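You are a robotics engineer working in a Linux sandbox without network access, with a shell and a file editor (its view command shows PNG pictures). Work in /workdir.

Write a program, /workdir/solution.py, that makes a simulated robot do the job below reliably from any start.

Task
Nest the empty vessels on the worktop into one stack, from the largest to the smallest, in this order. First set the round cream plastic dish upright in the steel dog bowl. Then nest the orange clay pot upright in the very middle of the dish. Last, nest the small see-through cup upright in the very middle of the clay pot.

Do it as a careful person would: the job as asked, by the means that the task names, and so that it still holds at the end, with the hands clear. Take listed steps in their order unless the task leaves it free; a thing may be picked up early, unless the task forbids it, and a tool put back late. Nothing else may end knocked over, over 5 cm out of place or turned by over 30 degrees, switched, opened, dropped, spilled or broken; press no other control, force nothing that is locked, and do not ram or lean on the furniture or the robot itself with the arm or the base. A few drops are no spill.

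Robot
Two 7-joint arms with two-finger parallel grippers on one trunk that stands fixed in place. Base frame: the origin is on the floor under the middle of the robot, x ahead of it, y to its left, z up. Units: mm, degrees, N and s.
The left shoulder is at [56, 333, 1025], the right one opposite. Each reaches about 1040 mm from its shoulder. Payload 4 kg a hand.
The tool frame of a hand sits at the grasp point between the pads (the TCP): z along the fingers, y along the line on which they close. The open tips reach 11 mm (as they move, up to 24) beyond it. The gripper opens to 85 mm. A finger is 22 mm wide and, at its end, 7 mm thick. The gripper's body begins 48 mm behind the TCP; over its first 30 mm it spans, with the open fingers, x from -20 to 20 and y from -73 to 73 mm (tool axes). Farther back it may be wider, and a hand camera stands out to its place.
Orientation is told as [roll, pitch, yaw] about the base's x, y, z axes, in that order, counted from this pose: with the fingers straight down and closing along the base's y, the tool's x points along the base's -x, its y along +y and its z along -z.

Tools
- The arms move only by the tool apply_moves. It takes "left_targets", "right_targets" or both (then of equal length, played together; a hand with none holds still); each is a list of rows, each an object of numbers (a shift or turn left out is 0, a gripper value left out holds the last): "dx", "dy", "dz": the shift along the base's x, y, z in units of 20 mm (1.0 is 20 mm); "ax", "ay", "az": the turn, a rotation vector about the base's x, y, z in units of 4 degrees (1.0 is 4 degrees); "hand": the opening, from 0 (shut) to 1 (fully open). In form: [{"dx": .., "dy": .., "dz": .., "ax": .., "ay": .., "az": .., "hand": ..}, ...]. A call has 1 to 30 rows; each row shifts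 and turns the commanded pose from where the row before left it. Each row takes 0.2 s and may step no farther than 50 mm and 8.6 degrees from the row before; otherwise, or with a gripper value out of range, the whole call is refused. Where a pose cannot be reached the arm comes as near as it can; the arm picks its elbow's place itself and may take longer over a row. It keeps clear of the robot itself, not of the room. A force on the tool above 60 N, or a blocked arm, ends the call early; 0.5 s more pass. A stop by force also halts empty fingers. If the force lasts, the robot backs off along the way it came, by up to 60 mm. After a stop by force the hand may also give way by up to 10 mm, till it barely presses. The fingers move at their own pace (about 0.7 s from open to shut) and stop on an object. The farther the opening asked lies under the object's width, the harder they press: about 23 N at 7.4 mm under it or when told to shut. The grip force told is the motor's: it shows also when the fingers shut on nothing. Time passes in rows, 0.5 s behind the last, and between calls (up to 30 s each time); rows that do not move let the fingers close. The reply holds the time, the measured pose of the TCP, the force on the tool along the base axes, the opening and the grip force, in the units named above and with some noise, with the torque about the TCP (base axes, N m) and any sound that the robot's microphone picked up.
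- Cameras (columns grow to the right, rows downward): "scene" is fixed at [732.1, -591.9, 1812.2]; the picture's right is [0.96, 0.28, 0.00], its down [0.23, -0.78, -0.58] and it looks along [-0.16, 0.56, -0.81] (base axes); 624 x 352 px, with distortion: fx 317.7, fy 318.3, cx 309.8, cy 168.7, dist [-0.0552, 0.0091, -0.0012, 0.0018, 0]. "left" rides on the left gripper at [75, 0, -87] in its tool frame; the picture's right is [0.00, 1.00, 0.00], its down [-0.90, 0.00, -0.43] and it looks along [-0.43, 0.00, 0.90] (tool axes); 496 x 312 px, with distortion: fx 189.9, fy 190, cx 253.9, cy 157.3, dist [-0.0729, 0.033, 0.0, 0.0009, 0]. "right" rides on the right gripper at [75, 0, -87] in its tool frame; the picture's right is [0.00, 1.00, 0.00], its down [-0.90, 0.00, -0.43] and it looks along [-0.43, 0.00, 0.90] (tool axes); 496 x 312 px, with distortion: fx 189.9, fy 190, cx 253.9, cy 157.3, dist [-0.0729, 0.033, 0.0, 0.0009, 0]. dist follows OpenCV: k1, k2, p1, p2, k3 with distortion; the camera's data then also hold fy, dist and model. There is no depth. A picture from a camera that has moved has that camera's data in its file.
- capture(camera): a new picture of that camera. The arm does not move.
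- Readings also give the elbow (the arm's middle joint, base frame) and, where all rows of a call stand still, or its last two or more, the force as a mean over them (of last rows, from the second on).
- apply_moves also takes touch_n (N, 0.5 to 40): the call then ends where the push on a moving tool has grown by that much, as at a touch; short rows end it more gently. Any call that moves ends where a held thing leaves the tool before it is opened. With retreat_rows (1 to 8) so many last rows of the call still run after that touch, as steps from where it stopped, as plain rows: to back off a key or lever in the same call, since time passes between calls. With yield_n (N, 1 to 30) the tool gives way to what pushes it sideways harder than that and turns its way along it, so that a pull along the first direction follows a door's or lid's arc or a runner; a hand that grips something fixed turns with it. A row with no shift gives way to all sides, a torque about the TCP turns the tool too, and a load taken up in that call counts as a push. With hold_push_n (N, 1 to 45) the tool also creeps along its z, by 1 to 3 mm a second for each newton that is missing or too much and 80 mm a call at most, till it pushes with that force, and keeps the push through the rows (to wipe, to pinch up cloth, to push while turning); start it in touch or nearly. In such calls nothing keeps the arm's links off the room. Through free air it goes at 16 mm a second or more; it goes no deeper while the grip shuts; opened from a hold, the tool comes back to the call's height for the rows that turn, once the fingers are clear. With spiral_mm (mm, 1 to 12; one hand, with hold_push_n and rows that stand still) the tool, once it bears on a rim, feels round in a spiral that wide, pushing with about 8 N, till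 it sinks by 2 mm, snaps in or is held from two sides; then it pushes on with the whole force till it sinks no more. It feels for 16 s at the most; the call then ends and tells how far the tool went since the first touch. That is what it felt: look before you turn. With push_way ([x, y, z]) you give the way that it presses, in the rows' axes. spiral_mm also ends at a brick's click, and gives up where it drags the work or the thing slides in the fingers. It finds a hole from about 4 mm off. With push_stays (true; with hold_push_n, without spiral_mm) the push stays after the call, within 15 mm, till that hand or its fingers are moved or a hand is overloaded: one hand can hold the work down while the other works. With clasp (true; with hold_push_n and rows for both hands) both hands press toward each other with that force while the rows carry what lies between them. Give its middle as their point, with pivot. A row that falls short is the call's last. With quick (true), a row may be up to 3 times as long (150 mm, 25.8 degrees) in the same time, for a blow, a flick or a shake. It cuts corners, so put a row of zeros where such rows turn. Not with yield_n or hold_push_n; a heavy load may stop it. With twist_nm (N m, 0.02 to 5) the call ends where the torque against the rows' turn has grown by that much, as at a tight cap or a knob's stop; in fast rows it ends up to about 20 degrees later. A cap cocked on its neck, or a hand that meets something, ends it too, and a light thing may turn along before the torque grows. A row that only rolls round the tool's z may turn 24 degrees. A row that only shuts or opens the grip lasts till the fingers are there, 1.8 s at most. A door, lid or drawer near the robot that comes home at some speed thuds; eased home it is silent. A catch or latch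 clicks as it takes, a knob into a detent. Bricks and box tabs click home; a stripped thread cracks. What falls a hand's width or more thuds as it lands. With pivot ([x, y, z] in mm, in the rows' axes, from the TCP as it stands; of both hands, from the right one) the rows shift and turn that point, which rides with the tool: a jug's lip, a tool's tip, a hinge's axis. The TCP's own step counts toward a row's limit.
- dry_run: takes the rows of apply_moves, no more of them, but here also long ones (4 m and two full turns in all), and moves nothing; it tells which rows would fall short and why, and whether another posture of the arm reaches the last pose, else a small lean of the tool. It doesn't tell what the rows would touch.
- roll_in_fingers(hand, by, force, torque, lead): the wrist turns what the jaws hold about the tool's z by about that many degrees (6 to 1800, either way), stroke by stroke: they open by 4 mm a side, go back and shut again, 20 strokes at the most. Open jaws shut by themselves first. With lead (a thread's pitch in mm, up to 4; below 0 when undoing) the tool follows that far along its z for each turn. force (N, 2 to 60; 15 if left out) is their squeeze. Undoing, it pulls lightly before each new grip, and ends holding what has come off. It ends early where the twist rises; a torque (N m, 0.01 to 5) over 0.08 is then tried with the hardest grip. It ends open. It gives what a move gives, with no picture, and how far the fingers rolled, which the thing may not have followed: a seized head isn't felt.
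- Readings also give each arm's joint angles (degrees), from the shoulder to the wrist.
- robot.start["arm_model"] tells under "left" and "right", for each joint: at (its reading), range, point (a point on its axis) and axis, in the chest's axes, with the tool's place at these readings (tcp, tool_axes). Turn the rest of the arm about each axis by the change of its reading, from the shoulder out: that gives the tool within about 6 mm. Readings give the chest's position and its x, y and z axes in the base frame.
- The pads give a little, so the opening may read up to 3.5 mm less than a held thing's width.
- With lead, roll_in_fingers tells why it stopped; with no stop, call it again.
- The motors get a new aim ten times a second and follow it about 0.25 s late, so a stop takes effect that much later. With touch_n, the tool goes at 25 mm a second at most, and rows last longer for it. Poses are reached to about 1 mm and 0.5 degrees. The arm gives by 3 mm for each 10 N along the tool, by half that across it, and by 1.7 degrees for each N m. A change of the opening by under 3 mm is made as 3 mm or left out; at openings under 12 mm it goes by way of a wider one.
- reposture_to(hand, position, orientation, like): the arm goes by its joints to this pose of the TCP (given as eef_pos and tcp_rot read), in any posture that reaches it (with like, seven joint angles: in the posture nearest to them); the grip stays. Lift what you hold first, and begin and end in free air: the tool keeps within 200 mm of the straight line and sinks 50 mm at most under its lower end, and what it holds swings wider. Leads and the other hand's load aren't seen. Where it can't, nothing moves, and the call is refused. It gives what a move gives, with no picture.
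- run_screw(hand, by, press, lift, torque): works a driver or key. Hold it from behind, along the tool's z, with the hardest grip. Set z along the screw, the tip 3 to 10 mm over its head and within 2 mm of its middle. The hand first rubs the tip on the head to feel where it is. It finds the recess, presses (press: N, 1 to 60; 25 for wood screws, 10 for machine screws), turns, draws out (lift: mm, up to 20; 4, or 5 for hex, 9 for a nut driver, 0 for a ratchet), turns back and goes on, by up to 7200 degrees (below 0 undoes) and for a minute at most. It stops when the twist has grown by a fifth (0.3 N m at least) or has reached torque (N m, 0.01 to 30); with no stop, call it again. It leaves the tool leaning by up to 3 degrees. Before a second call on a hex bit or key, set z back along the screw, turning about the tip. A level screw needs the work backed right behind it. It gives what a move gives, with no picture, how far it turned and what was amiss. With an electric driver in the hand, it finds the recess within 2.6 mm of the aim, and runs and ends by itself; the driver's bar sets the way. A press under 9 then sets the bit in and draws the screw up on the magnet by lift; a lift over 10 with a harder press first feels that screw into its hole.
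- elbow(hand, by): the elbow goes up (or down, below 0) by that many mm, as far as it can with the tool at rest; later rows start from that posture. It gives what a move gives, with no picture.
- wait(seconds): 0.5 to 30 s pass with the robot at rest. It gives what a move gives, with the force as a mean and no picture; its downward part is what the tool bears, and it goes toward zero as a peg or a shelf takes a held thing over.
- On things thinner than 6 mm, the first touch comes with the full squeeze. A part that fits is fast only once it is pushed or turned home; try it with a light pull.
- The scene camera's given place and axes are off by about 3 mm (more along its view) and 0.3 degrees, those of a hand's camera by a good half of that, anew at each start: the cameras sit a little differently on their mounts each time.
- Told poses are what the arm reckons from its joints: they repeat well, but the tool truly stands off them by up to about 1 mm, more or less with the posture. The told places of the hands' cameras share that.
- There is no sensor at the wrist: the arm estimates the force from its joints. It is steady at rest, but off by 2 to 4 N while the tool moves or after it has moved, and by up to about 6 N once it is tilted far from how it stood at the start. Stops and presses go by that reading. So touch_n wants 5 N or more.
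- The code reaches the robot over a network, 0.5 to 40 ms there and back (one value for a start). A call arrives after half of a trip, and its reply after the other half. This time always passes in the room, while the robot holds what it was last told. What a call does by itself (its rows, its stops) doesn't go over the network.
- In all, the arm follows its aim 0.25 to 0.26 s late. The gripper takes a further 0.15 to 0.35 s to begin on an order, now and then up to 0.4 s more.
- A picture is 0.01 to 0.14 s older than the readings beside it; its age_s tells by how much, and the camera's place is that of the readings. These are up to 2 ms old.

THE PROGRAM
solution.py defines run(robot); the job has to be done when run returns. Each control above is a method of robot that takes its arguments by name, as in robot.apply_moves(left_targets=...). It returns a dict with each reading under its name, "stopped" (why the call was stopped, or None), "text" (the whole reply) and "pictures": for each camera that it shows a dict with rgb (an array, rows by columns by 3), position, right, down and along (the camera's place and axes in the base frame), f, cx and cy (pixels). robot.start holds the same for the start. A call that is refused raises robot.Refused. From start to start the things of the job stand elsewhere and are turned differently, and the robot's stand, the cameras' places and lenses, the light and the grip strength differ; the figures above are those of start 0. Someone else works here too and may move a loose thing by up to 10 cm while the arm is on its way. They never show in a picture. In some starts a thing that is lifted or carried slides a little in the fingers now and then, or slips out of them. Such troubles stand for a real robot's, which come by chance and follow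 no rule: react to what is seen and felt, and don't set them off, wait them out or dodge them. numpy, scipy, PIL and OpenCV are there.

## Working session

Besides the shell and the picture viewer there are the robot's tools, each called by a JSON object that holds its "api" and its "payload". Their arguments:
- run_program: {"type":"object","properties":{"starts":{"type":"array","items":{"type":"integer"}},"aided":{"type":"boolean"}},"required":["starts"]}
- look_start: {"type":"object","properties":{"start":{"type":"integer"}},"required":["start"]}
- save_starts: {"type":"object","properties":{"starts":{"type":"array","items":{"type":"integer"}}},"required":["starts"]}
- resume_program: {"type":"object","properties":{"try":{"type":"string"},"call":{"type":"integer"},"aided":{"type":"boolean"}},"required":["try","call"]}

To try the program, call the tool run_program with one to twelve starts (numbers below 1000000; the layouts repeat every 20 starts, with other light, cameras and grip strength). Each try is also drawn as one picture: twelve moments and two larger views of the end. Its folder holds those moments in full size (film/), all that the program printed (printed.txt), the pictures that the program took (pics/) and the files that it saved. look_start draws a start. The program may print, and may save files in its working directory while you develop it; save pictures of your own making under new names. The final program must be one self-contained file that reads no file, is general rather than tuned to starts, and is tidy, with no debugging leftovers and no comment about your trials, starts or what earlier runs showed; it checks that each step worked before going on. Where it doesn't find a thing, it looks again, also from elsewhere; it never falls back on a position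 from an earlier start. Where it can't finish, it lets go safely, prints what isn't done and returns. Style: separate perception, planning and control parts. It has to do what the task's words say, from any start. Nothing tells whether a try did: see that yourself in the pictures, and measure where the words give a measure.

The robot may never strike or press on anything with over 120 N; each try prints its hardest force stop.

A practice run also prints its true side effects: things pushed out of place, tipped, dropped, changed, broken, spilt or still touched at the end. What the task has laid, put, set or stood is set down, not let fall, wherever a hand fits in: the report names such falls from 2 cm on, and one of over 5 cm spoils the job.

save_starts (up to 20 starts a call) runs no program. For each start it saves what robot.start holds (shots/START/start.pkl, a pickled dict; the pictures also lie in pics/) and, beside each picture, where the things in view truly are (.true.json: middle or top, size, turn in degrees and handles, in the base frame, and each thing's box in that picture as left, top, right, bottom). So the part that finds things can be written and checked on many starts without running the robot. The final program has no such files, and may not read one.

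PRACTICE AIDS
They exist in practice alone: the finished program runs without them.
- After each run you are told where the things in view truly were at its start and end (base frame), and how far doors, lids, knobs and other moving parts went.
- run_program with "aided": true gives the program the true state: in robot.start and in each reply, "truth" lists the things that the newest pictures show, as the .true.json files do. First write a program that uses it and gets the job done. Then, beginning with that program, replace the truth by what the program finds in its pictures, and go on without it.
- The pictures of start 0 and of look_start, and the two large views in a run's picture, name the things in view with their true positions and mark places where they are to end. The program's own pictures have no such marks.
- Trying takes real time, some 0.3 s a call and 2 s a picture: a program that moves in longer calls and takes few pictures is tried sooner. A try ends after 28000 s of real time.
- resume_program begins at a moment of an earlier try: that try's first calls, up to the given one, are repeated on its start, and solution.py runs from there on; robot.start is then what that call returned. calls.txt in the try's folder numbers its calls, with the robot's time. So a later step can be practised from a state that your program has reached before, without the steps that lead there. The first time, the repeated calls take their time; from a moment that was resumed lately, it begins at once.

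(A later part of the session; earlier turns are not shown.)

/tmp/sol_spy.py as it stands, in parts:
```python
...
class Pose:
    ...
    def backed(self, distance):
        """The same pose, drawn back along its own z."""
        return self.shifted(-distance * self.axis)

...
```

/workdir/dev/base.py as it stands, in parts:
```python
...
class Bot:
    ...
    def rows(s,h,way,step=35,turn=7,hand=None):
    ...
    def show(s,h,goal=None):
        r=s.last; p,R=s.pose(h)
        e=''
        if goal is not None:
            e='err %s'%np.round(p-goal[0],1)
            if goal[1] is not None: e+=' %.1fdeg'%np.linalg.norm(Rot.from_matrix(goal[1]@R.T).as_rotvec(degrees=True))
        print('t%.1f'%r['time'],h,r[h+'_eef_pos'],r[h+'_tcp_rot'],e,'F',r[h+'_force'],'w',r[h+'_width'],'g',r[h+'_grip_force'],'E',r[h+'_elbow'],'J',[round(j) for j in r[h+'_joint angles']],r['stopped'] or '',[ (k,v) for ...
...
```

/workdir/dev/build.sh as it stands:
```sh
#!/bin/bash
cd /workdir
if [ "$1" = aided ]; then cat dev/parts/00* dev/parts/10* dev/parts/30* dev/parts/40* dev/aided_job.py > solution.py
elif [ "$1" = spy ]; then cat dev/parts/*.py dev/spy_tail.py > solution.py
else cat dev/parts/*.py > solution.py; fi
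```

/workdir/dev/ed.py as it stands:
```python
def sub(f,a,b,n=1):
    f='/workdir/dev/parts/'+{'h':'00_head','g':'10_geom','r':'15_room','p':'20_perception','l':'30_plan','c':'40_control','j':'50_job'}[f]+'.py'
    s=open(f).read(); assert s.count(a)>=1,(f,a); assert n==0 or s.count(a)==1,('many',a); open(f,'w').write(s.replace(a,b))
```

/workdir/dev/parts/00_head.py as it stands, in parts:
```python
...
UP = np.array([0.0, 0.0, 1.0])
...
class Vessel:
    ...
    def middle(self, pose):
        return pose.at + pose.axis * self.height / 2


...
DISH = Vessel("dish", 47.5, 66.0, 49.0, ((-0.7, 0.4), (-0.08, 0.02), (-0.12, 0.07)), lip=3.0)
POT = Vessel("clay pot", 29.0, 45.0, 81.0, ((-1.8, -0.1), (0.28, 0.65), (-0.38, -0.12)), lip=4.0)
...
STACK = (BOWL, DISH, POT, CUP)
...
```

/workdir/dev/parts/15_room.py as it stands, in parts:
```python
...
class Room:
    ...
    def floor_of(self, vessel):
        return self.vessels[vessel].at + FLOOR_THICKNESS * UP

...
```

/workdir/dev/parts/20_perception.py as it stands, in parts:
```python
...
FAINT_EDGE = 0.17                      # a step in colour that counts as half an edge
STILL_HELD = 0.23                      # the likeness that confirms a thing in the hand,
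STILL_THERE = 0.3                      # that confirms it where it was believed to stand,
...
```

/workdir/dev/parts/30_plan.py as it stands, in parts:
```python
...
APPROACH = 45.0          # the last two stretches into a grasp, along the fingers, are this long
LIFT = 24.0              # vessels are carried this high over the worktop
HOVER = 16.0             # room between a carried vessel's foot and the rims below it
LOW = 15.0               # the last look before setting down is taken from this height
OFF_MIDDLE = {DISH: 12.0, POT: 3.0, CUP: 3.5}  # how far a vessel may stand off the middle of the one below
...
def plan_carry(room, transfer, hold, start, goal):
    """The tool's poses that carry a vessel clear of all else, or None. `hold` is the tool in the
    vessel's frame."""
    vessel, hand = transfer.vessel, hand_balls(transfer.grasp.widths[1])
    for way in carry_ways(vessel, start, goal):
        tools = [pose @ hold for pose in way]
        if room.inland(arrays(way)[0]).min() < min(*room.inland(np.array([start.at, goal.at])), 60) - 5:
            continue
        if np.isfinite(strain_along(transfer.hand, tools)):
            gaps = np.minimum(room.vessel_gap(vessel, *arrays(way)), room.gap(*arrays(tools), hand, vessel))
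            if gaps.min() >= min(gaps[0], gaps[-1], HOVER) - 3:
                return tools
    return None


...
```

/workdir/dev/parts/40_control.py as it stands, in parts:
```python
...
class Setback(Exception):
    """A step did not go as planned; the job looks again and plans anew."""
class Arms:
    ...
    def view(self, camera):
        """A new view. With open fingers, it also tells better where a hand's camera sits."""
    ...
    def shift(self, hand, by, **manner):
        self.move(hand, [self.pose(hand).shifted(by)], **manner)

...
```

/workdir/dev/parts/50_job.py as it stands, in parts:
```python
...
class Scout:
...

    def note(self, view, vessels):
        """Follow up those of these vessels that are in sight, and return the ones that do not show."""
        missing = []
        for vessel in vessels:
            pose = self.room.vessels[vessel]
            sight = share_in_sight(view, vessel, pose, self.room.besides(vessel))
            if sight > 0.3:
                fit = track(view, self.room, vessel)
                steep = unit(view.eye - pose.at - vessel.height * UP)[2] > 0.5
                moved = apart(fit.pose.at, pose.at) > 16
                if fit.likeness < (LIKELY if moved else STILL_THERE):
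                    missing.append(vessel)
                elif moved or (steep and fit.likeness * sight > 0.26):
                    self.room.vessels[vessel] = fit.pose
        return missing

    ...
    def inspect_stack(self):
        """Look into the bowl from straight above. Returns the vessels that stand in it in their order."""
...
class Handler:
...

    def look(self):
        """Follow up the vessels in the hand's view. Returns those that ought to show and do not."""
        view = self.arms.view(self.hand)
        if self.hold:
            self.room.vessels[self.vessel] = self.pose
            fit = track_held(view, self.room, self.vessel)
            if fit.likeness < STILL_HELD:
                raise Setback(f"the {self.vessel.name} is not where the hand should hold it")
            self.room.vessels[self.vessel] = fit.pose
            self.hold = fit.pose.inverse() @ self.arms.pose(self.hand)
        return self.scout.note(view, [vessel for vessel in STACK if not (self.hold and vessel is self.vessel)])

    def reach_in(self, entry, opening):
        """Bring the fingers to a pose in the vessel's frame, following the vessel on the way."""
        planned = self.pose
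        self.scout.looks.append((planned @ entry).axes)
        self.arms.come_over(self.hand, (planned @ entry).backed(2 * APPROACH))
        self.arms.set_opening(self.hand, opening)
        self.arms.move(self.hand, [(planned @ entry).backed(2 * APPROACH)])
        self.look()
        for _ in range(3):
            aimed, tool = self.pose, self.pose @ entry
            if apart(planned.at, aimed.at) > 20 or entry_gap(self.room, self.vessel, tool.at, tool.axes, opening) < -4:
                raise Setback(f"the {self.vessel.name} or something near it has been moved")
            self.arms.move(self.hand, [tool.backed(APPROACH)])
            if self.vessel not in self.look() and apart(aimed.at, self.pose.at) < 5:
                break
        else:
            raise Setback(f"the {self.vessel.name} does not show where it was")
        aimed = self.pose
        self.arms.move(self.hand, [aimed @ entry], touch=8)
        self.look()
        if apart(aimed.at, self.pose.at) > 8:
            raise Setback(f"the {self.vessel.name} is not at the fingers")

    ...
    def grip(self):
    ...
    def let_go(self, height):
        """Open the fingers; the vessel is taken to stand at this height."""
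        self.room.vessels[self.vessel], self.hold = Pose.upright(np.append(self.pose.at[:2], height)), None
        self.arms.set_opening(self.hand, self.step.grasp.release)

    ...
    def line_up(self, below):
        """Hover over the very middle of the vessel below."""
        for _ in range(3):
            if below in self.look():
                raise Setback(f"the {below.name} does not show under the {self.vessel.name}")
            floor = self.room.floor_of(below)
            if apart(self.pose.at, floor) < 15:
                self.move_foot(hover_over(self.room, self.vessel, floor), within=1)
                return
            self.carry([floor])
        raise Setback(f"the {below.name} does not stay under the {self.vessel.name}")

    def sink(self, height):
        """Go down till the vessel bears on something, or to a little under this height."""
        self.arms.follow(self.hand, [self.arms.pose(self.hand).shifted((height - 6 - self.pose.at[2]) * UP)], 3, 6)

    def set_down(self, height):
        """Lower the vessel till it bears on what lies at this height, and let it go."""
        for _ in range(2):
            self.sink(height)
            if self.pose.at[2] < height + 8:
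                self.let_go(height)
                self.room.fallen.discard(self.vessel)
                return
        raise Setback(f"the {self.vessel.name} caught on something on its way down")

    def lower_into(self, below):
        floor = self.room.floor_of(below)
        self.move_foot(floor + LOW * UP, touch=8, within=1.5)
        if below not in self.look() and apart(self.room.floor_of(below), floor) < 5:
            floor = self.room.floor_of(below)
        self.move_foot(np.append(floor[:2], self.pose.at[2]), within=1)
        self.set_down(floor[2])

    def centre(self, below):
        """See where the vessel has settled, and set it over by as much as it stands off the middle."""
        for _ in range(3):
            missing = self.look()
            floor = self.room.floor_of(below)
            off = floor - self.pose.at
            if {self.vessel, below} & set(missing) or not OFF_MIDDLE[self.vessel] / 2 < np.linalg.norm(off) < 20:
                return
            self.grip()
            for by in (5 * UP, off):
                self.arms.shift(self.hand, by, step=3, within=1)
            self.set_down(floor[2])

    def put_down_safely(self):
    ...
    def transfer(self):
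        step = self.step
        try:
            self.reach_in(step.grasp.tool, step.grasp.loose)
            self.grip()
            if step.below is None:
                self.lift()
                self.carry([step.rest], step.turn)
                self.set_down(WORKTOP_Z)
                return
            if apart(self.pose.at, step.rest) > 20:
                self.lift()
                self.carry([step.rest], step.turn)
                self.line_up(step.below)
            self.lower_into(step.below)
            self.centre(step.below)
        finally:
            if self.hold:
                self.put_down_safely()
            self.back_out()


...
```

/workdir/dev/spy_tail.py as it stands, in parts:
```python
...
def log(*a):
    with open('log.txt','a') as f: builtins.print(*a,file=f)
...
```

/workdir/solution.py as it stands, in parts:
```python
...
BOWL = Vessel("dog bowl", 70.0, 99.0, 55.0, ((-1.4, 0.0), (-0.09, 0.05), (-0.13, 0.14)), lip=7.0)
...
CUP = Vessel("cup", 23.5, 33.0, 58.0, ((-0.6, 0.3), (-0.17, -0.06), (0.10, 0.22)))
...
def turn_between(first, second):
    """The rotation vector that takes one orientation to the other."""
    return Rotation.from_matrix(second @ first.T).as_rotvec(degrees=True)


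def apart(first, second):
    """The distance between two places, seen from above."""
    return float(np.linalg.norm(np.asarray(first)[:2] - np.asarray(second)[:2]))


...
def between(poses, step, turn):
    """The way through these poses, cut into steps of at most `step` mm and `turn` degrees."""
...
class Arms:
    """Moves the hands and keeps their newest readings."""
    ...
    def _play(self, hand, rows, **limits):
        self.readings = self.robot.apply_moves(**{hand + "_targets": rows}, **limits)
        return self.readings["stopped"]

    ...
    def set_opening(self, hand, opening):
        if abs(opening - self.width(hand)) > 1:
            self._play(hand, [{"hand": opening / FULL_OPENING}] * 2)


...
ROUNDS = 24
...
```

```bash
cd /workdir/dev
python3 - <<'E'
from ed import sub
sub('l','HOVER = 16.0 ','HOVER = 20.0 ')
sub('l','LOW = 15.0               # the last look before setting down is taken from this height','LOW = 20.0               # the last look before setting down is taken from this height\nSLIDE = 16.0             # a vessel may have slid down this far in the fingers and still be held')
sub('l','min(gaps[0], gaps[-1], HOVER) - 3','min(gaps[0], gaps[-1], SLIDE) - 3')
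sub('p','STILL_HELD = 0.23 ','STILL_HELD = 0.2  ')
sub('j','''    def note(self, view, vessels):
        """Follow up those of these vessels that are in sight, and return the ones that do not show."""''','''    def note(self, view, measured, watched=()):
        """Measure some vessels anew and watch whether others have been moved, as far as they are in
        sight. Returns those that ought to show and do not."""''')
sub('j','''        for vessel in vessels:
            pose = self.room.vessels[vessel]
            sight''','''        for vessel in (*measured, *watched):
            pose = self.room.vessels[vessel]
            sight''')
sub('j','elif moved or (steep and fit.likeness * sight > 0.26):','elif moved or (vessel in measured and steep and fit.likeness * sight > 0.26):')
sub('j','''        return self.scout.note(view, [vessel for vessel in STACK if not (self.hold and vessel is self.vessel)])
''','''        free = [vessel for vessel in STACK if not (self.hold and vessel is self.vessel)]
        measured = [vessel for vessel in free if vessel in measure]
        return self.scout.note(view, measured, [vessel for vessel in free if vessel not in measured])
''')
sub('j','''    def look(self):
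        """Follow up the vessels in the hand's view. Returns those that ought to show and do not."""''','''    def look(self, *measure):
        """Follow up the vessels in the hand's view, and measure the held one and those named. Returns
        those that ought to show and do not."""''')
sub('j','''(planned @ entry).backed(2 * APPROACH)])
        self.look()''','''(planned @ entry).backed(2 * APPROACH)])
        self.look(self.vessel)''')
sub('j','if self.vessel not in self.look() and','if self.vessel not in self.look(self.vessel) and')
sub('j','''touch=8)
        self.look()''','''touch=8)
        self.look(self.vessel)''')
sub('j','''            if below in self.look():''','''            if below in self.look(DISH, POT):''')
sub('j','''        if below not in self.look() and''','''        if below not in self.look(DISH, POT) and''')
sub('j','(height - 6 - self.pose.at[2])','(height - 2 - self.pose.at[2])')
sub('j','''        for _ in range(2):
            self.sink(height)
            if self.pose.at[2] < height + 8:
                self.let_go(height)
                self.room.fallen.discard(self.vessel)
                return
        raise Setback(f"the {self.vessel.name} caught on something on its way down")
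''','''        for _ in range(2):
            if self.pose.at[2] > height + 2:
                self.sink(height)
        if self.pose.at[2] > height + SLIDE:
            raise Setback(f"the {self.vessel.name} caught on something on its way down")
        self.let_go(height)
        self.room.fallen.discard(self.vessel)
''')
sub('j','''        """See where the vessel has settled, and set it over by as much as it stands off the middle."""
        for _ in range(3):
            missing = self.look()
            floor = self.room.floor_of(below)
            off = floor - self.pose.at
            if {self.vessel, below} & set(missing) or not OFF_MIDDLE[self.vessel] / 2 < np.linalg.norm(off) < 20:
                return
            self.grip()
''','''        """See where the vessel has settled, and set it over by as much as it stands off the middle."""
        for _ in range(3):
            missing = self.look(self.vessel, below)
            floor = self.room.floor_of(below)
            off = floor - self.pose.at
            if {self.vessel, below} & set(missing) or not OFF_MIDDLE[self.vessel] / 2 < np.linalg.norm(off) < 20:
                return
            too_high = self.arms.pose(self.hand).at[2] - (self.pose @ self.step.grasp.tool).at[2]
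            if too_high > 3:
                self.arms.shift(self.hand, -too_high * UP, touch=8)
            self.grip()
''')
sub('j','''            self.centre(step.below)
''','''            if self.vessel is POT:
                self.centre(step.below)
''')
E
grep -n "def sink" -A16 parts/50_job.py | head -5; cut -c1-150 ../runs/011_start35/log.txt | grep -n -B3 -A6 "left the tool\|held thing" | head -24; grep -n "" ../runs/011_start35/calls.txt | sed -n '40,60p' | tr '\n' ';'
```

```text
228:    def sink(self, height):
229-        """Go down till the vessel bears on something, or to a little under this height."""
230-        self.arms.follow(self.hand, [self.arms.pose(self.hand).shifted((height - 2 - self.pose.at[2]) * UP)], 3, 6)
231-
232-    def set_down(self, height):
49-      * clay pot [497, 84, 950] tilt 0 yaw 113.0 [910.0, 991.0]
50-  t90.5 appl r [457.4, 84.7, 1013.5] F [-2.0, 1.8, -1.2] w 3.5 J [45, 39, -2, 57, 1, 84, 43]  
51-      * clay pot [496, 85, 965] tilt 1 yaw 112.0 [924.0, 1006.0]
52:  t92.9 appl r [472.4, -27.8, 1067.8] F [-0.3, 1.2, 1.9] w 0.0 J [36, 28, 0, 66, 0, 86, 54] stopped in row 10 (right hand): the held thing left the to
53-      * clay pot [473, -49, 947] tilt 80 yaw -154.0 [882.0, 1013.0]
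54-      * clay pot [471, -50, 948] tilt 79 yaw -154.0 [880.0, 1015.0]
55-  t94.5 appl r [472.2, -28.2, 1067.9] F [0.2, 1.6, 2.1] w 26.0 J [36, 28, 0, 66, 0, 86, 54]  
56-      * clay pot [453, -69, 947] tilt 80 yaw -146.0 [882.0, 1012.0]
57-  t95.8 appl r [472.0, -28.7, 1157.7] F [-1.2, -0.2, -1.4] w 26.0 J [36, 29, 0, 47, 0, 104, 54]  
58-  t96.9 appl r [407.6, -75.3, 1157.5] F [0.0, 2.5, 1.1] w 26.0 J [35, 16, -1, 67, 0, 97, 53]  
59:SETBACK the right hand did not arrive: stopped in row 10 (right hand): the held thing left the tool; the commanded pose is now the measured one
60-TIPPED clay pot
40:40 59.8 s capture;41:41 60.5 s apply_moves;42:42 61.2 s apply_moves;43:43 61.3 s capture;44:44 63.5 s apply_moves;45:45 63.5 s capture;46:46 65.2 s apply_moves;47:47 65.2 s capture;48:48 66.7 s apply_moves;49:49 66.7 s capture;50:50 67.8 s apply_moves;51:51 67.8 s capture;52:52 69.4 s apply_moves;53:53 69.4 s capture;54:54 69.4 s capture;55:55 69.4 s capture;56:56 75.7 s reposture_to;57:57 81.2 s reposture_to;58:58 82.8 s apply_moves;59:59 82.9 s capture;60:60 84.6 s apply_moves;
```

```bash
cd /workdir/dev && python3 - <<'E'
from ed import sub
sub('j','''        measured = [vessel for vessel in free if vessel in measure]
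''','''        measured = [vessel for vessel in free if vessel in measure and vessel is not BOWL]
''')
sub('j','''        """Follow up the vessels in the hand's view, and measure the held one and those named. Returns
        those that ought to show and do not."""''','''        """Follow up the vessels in the hand's view, and measure the held one and those named, but for the
        bowl, which is too wide for so near a view. Returns those that ought to show and do not."""''')
sub('j','self.look(DISH, POT)','self.look(below)',0)
E
cat > sab_tail.py <<'E'
# ---- dev only: let go of each vessel once in mid-carry, to practise recovery
_move=Arms.move; DONE=set(); RNG=[]
def _sab_move(self,hand,poses,step=30.0,touch=None,within=4.0):
    f=_sys._getframe(1)
    if f.f_code.co_name=='carry':
        H=f.f_locals['self']
        if not RNG: RNG.append(np.random.default_rng(int(abs(self.robot.start['left_joint angles'][0]*10+self.robot.start['right_eef_pos'][1]*100))))
        if H.vessel not in DONE and H.step.below and H.vessel in SAB:
            DONE.add(H.vessel); k=max(3,int(len(poses)*RNG[0].uniform(LO,1.0)))
            way=between([self.pose(hand)]+list(poses[:k]),20,7.0); rows=[]
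            for a,b in zip(way,way[1:]): rows.append(dict(zip(("dx","dy","dz","ax","ay","az"),map(float,np.append((b.at-a.at)/20,turn_between(a.axes,b.axes)/4)))))
            rows[max(0,len(rows)-3)]['hand']=H.step.grasp.loose/85
            for i in range(0,len(rows),30): self._play(hand,rows[i:i+30])
            self.set_opening(hand,H.step.grasp.tight)
            log('!! SABOTAGE',H.vessel.name,'height %.0f'%(H.pose.at[2]-910),'from bowl %.0f'%apart(H.pose.at,H.room.vessels[BOWL].at))
            raise Setback('slip')
    return _move(self,hand,poses,step,touch,within)
Arms.move=_sab_move
SAB=(DISH,POT,CUP); LO=0.45; ROUNDS=14
E
cat >> build.sh <<'E'
if [ "$1" = sab ]; then cat dev/parts/*.py dev/spy_tail.py dev/sab_tail.py > solution.py; fi
E
./build.sh sab; tail -3 ../solution.py
```

```text
    return _move(self,hand,poses,step,touch,within)
Arms.move=_sab_move
SAB=(DISH,POT,CUP); LO=0.45; ROUNDS=14
```

{"api": "run_program", "payload": {"starts": [54,55,56,57,58,59], "aided": true}}

```text
start 54: the program ran to its end; ended at 517 s after 255 calls; force stops 0; side effects: dose cup tipped; clay pot tipped; picture: runs/017_start54/film.png
truly, at the start (base frame, mm): soaking dish middle [745.0, 225.0, 934.0], turned -90.0 degrees; dog bowl middle [423.0, -175.0, 937.0], turned 89.0 degrees; clay pot middle [400.0, 25.0, 950.0], turned 151.0 degrees; dosing cup middle [577.0, 65.0, 939.0], turned -30.0 degrees; iron plug middle [624.0, 251.0, 925.0], turned -140.0 degrees; iron cord middle [707.0, 276.0, 991.0]; washer programme dial middle [355.0, -156.0, 809.0], turned to 0.0 degrees (shut 0.0, open 315.0); soap drawer middle [432.0, 207.0, 790.0], slid to 0.0 (shut 0.0, open 190.0); washer delay key middle [353.0, -50.0, 790.0], slid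 to -0.0 (shut 0.0, open 2.0); washer start key middle [354.0, -246.0, 796.0], slid to -0.0 (shut 0.0, open 2.0); washer extra rinse key middle [353.0, -2.0, 790.0], slid to -0.0 (shut 0.0, open 2.0); washer spin key middle [353.0, 41.0, 790.0], slid to -0.0 (shut 0.0, open 2.0); washer temperature key middle [353.0, 76.0, 790.0], slid to -0.0 (shut 0.0, open 2.0)
truly, at the end (base frame, mm): soaking dish middle [421.0, -189.0, 938.0], turned -112.0 degrees; dog bowl middle [423.0, -175.0, 937.0], turned 89.0 degrees; clay pot middle [421.0, -183.0, 956.0], turned -174.0 degrees; dosing cup middle [728.0, -77.0, 938.0], turned 42.0 degrees
truly, parts that move: washer programme dial turns from 0 (shut) to 315 (open) degrees: 0 at the start, 0 to 0 on the way, 0 at the end; soap drawer slides from 0 (shut) to 190 (open) mm: 0 at the start, 0 to 0 on the way, 0 at the end; washer delay key slides from 0 (shut) to 2 (open) mm: -0 at the start, -0 to -0 on the way, -0 at the end; washer start key slides from 0 (shut) to 2 (open) mm: -0 at the start, -0 to -0 on the way, -0 at the end; washer extra rinse key slides from 0 (shut) to 2 (open) mm: -0 at the start, -0 to -0 on the way, -0 at the end; washer spin key slides from 0 (shut) to 2 (open) mm: -0 at the start, -0 to -0 on the way, -0 at the end; washer temperature key slides from 0 (shut) to 2 (open) mm: -0 at the start, -0 to -0 on the way, -0 at the end; black iron heat dial turns from 0 (shut) to 240 (open) degrees: 0 at the start, 0 to 0 on the way, 0 at the end

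start 55: the program ran to its end; ended at 1065 s after 461 calls; force stops 0; side effects: clay pot tipped; picture: runs/017_start55/film.png
truly, at the start (base frame, mm): soaking dish middle [695.0, 225.0, 934.0], turned -90.0 degrees; dog bowl middle [536.0, -227.0, 937.0], turned -41.0 degrees; clay pot middle [500.0, 84.0, 950.0], turned 112.0 degrees; dosing cup middle [677.0, 15.0, 939.0], turned -161.0 degrees; washer programme dial middle [305.0, -156.0, 809.0], turned to 0.0 degrees (shut 0.0, open 315.0); iron plug middle [574.0, 251.0, 925.0], turned -140.0 degrees; washer delay key middle [303.0, -50.0, 790.0], slid to -0.0 (shut 0.0, open 2.0); washer start key middle [304.0, -246.0, 796.0], slid to -0.0 (shut 0.0, open 2.0); iron cord middle [657.0, 276.0, 991.0]; washer extra rinse key middle [303.0, -2.0, 790.0], slid to -0.0 (shut 0.0, open 2.0); washer spin key middle [303.0, 41.0, 790.0], slid to -0.0 (shut 0.0, open 2.0); soap drawer middle [382.0, 207.0, 790.0], slid to 0.0 (shut 0.0, open 190.0); washer temperature key middle [303.0, 76.0, 790.0], slid to -0.0 (shut 0.0, open 2.0)
truly, at the end (base frame, mm): soaking dish middle [534.0, -230.0, 938.0], turned -79.0 degrees; dog bowl middle [535.0, -227.0, 937.0], turned -41.0 degrees; clay pot middle [528.0, 40.0, 950.0], turned -142.0 degrees; dosing cup middle [677.0, 15.0, 939.0], turned -161.0 degrees; iron cord middle [657.0, 276.0, 991.0]; iron plug middle [574.0, 251.0, 925.0], turned -140.0 degrees
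truly, parts that move: washer programme dial turns from 0 (shut) to 315 (open) degrees: 0 at the start, 0 to 0 on the way, 0 at the end; washer delay key slides from 0 (shut) to 2 (open) mm: -0 at the start, -0 to -0 on the way, -0 at the end; washer start key slides from 0 (shut) to 2 (open) mm: -0 at the start, -0 to -0 on the way, -0 at the end; washer extra rinse key slides from 0 (shut) to 2 (open) mm: -0 at the start, -0 to -0 on the way, -0 at the end; washer spin key slides from 0 (shut) to 2 (open) mm: -0 at the start, -0 to -0 on the way, -0 at the end; soap drawer slides from 0 (shut) to 190 (open) mm: 0 at the start, 0 to 0 on the way, 0 at the end; washer temperature key slides from 0 (shut) to 2 (open) mm: -0 at the start, -0 to -0 on the way, -0 at the end; black iron heat dial turns from 0 (shut) to 240 (open) degrees: 0 at the start, 0 to 0 on the way, 0 at the end

start 56: the program ran to its end; ended at 501 s after 272 calls; force stops 0; side effects: none; picture: runs/017_start56/film.png
truly, at the start (base frame, mm): soaking dish middle [745.0, 225.0, 934.0], turned -90.0 degrees; dog bowl middle [575.0, -218.0, 937.0], turned 75.0 degrees; clay pot middle [398.0, 24.0, 950.0], turned 86.0 degrees; dosing cup middle [638.0, 102.0, 939.0], turned 81.0 degrees; washer programme dial middle [355.0, -156.0, 809.0], turned to 0.0 degrees (shut 0.0, open 315.0); washer delay key middle [353.0, -50.0, 790.0], slid to -0.0 (shut 0.0, open 2.0); washer start key middle [354.0, -246.0, 796.0], slid to -0.0 (shut 0.0, open 2.0); washer extra rinse key middle [353.0, -2.0, 790.0], slid to -0.0 (shut 0.0, open 2.0); washer spin key middle [353.0, 41.0, 790.0], slid to -0.0 (shut 0.0, open 2.0); iron plug middle [624.0, 251.0, 925.0], turned -140.0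 degrees; washer temperature key middle [353.0, 76.0, 790.0], slid to -0.0 (shut 0.0, open 2.0)
truly, at the end (base frame, mm): soaking dish middle [583.0, -226.0, 938.0], turned -69.0 degrees; dog bowl middle [582.0, -226.0, 937.0], turned 71.0 degrees; clay pot middle [581.0, -223.0, 958.0], turned 113.0 degrees; dosing cup middle [581.0, -223.0, 951.0], turned 88.0 degrees
truly, parts that move: washer programme dial turns from 0 (shut) to 315 (open) degrees: 0 at the start, 0 to 0 on the way, 0 at the end; washer delay key slides from 0 (shut) to 2 (open) mm: -0 at the start, -0 to -0 on the way, -0 at the end; washer start key slides from 0 (shut) to 2 (open) mm: -0 at the start, -0 to -0 on the way, -0 at the end; washer extra rinse key slides from 0 (shut) to 2 (open) mm: -0 at the start, -0 to -0 on the way, -0 at the end; washer spin key slides from 0 (shut) to 2 (open) mm: -0 at the start, -0 to -0 on the way, -0 at the end; washer temperature key slides from 0 (shut) to 2 (open) mm: -0 at the start, -0 to -0 on the way, -0 at the end; black iron heat dial turns from 0 (shut) to 240 (open) degrees: 0 at the start, 0 to 0 on the way, 0 at the end; soap drawer slides from 0 (shut) to 190 (open) mm: 0 at the start, 0 to 0 on the way, 0 at the end

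start 57: the program ran to its end; ended at 643 s after 248 calls; force stops 0; side effects: clay pot tipped; picture: runs/017_start57/film.png
truly, at the start (base frame, mm): soaking dish middle [745.0, 225.0, 934.0], turned -90.0 degrees; dog bowl middle [673.0, -217.0, 937.0], turned 116.0 degrees; clay pot middle [459.0, 196.0, 950.0], turned 84.0 degrees; dosing cup middle [521.0, 51.0, 939.0], turned -171.0 degrees; iron plug middle [624.0, 251.0, 925.0], turned -140.0 degrees; washer programme dial middle [355.0, -156.0, 809.0], turned to 0.0 degrees (shut 0.0, open 315.0); washer delay key middle [353.0, -50.0, 790.0], slid to -0.0 (shut 0.0, open 2.0); washer extra rinse key middle [353.0, -2.0, 790.0], slid to -0.0 (shut 0.0, open 2.0); iron cord middle [707.0, 276.0, 991.0]; soap drawer middle [432.0, 207.0, 790.0], slid to 0.0 (shut 0.0, open 190.0); washer spin key middle [353.0, 41.0, 790.0], slid to -0.0 (shut 0.0, open 2.0); washer start key middle [354.0, -246.0, 796.0], slid to -0.0 (shut 0.0, open 2.0); washer temperature key middle [353.0, 76.0, 790.0], slid to -0.0 (shut 0.0, open 2.0)
truly, at the end (base frame, mm): soaking dish middle [672.0, -218.0, 938.0], turned -53.0 degrees; dog bowl middle [672.0, -219.0, 937.0], turned 115.0 degrees; clay pot middle [785.0, -82.0, 947.0], turned 74.0 degrees; dosing cup middle [469.0, 60.0, 939.0], turned -171.0 degrees
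truly, parts that move: washer programme dial turns from 0 (shut) to 315 (open) degrees: 0 at the start, 0 to 0 on the way, 0 at the end; washer delay key slides from 0 (shut) to 2 (open) mm: -0 at the start, -0 to -0 on the way, -0 at the end; washer extra rinse key slides from 0 (shut) to 2 (open) mm: -0 at the start, -0 to -0 on the way, -0 at the end; soap drawer slides from 0 (shut) to 190 (open) mm: 0 at the start, 0 to 0 on the way, 0 at the end; washer spin key slides from 0 (shut) to 2 (open) mm: -0 at the start, -0 to -0 on the way, -0 at the end; washer start key slides from 0 (shut) to 2 (open) mm: -0 at the start, -0 to -0 on the way, -0 at the end; washer temperature key slides from 0 (shut) to 2 (open) mm: -0 at the start, -0 to -0 on the way, -0 at the end; washer spur switch turns from -10 (shut) to 10 (open) degrees: 10 at the start, 10 to 10 on the way, 10 at the end

start 58: the program ran to its end; ended at 660 s after 254 calls; force stops 0; side effects: clay pot tipped; picture: runs/017_start58/film.png
truly, at the start (base frame, mm): soaking dish middle [695.0, 275.0, 934.0], turned -90.0 degrees; dog bowl middle [401.0, -258.0, 937.0], turned 153.0 degrees; clay pot middle [439.0, 17.0, 950.0], turned 17.0 degrees; dosing cup middle [591.0, 61.0, 939.0], turned -122.0 degrees; washer programme dial middle [305.0, -106.0, 809.0], turned to 0.0 degrees (shut 0.0, open 315.0); iron plug middle [574.0, 301.0, 925.0], turned -140.0 degrees; washer temperature key middle [303.0, 126.0, 790.0], slid to -0.0 (shut 0.0, open 2.0); washer start key middle [304.0, -196.0, 796.0], slid to -0.0 (shut 0.0, open 2.0); washer spin key middle [303.0, 91.0, 790.0], slid to -0.0 (shut 0.0, open 2.0); soap drawer middle [382.0, 257.0, 790.0], slid to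 0.0 (shut 0.0, open 190.0); iron cord middle [657.0, 326.0, 991.0]; washer delay key middle [303.0, 0.0, 790.0], slid to -0.0 (shut 0.0, open 2.0); washer extra rinse key middle [303.0, 48.0, 790.0], slid to -0.0 (shut 0.0, open 2.0)
truly, at the end (base frame, mm): soaking dish middle [403.0, -260.0, 938.0], turned -96.0 degrees; dog bowl middle [401.0, -258.0, 937.0], turned 153.0 degrees; clay pot middle [521.0, -91.0, 947.0], turned 72.0 degrees; dosing cup middle [658.0, 171.0, 939.0], turned -121.0 degrees; iron cord middle [657.0, 326.0, 991.0]; iron plug middle [574.0, 301.0, 925.0], turned -140.0 degrees
truly, parts that move: washer programme dial turns from 0 (shut) to 315 (open) degrees: 0 at the start, 0 to 0 on the way, 0 at the end; washer temperature key slides from 0 (shut) to 2 (open) mm: -0 at the start, -0 to -0 on the way, -0 at the end; washer start key slides from 0 (shut) to 2 (open) mm: -0 at the start, -0 to -0 on the way, -0 at the end; washer spin key slides from 0 (shut) to 2 (open) mm: -0 at the start, -0 to -0 on the way, -0 at the end; soap drawer slides from 0 (shut) to 190 (open) mm: 0 at the start, 0 to 0 on the way, 0 at the end; washer delay key slides from 0 (shut) to 2 (open) mm: -0 at the start, -0 to -0 on the way, -0 at the end; washer extra rinse key slides from 0 (shut) to 2 (open) mm: -0 at the start, -0 to -0 on the way, -0 at the end; black iron heat dial turns from 0 (shut) to 240 (open) degrees: 0 at the start, 0 to 0 on the way, 0 at the end

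start 59: the program ran to its end; ended at 777 s after 284 calls; force stops 0; side effects: clay pot tipped; picture: runs/017_start59/film.png
truly, at the start (base frame, mm): soaking dish middle [695.0, 275.0, 934.0], turned -90.0 degrees; dog bowl middle [630.0, -279.0, 937.0], turned -154.0 degrees; clay pot middle [348.0, 88.0, 950.0], turned -33.0 degrees; dosing cup middle [663.0, 57.0, 939.0], turned -46.0 degrees; washer programme dial middle [305.0, -106.0, 809.0], turned to 0.0 degrees (shut 0.0, open 315.0); iron plug middle [574.0, 301.0, 925.0], turned -140.0 degrees; washer temperature key middle [303.0, 126.0, 790.0], slid to -0.0 (shut 0.0, open 2.0); washer start key middle [304.0, -196.0, 796.0], slid to -0.0 (shut 0.0, open 2.0); washer spin key middle [303.0, 91.0, 790.0], slid to -0.0 (shut 0.0, open 2.0); soap drawer middle [382.0, 257.0, 790.0], slid to 0.0 (shut 0.0, open 190.0); iron cord middle [657.0, 326.0, 991.0]; washer delay key middle [303.0, 0.0, 790.0], slid to -0.0 (shut 0.0, open 2.0); washer extra rinse key middle [303.0, 48.0, 790.0], slid to -0.0 (shut 0.0, open 2.0)
truly, at the end (base frame, mm): soaking dish middle [624.0, -274.0, 938.0], turned -59.0 degrees; dog bowl middle [625.0, -275.0, 937.0], turned -153.0 degrees; clay pot middle [619.0, -271.0, 956.0], turned 23.0 degrees; dosing cup middle [596.0, 130.0, 939.0], turned -45.0 degrees; iron cord middle [657.0, 326.0, 991.0]; iron plug middle [574.0, 301.0, 925.0], turned -140.0 degrees
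truly, parts that move: washer programme dial turns from 0 (shut) to 315 (open) degrees: 0 at the start, 0 to 0 on the way, 0 at the end; washer temperature key slides from 0 (shut) to 2 (open) mm: -0 at the start, -0 to -0 on the way, -0 at the end; washer start key slides from 0 (shut) to 2 (open) mm: -0 at the start, -0 to -0 on the way, -0 at the end; washer spin key slides from 0 (shut) to 2 (open) mm: -0 at the start, -0 to -0 on the way, -0 at the end; soap drawer slides from 0 (shut) to 190 (open) mm: 0 at the start, 0 to 0 on the way, 0 at the end; washer delay key slides from 0 (shut) to 2 (open) mm: -0 at the start, -0 to -0 on the way, -0 at the end; washer extra rinse key slides from 0 (shut) to 2 (open) mm: -0 at the start, -0 to -0 on the way, -0 at the end; black iron heat dial turns from 0 (shut) to 240 (open) degrees: 0 at the start, 0 to 0 on the way, 0 at the end
```

```bash
cd /workdir; wc -l dev/parts/*; cat dev/build.sh; ls runs | tail -12
```

```text
  112 dev/parts/00_head.py
  111 dev/parts/10_geom.py
  114 dev/parts/15_room.py
  304 dev/parts/20_perception.py
  345 dev/parts/30_plan.py
  114 dev/parts/40_control.py
  338 dev/parts/50_job.py
 1438 total
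#!/bin/bash
cd /workdir
if [ "$1" = aided ]; then cat dev/parts/00* dev/parts/10* dev/parts/30* dev/parts/40* dev/aided_job.py > solution.py
elif [ "$1" = spy ]; then cat dev/parts/*.py dev/spy_tail.py > solution.py
else cat dev/parts/*.py > solution.py; fi
if [ "$1" = sab ]; then cat dev/parts/*.py dev/spy_tail.py dev/sab_tail.py > solution.py; fi
016_start42
016_start43
016_start46
016_start47
016_start52
016_start53
017_start54
017_start55
017_start56
017_start57
017_start58
017_start59
```

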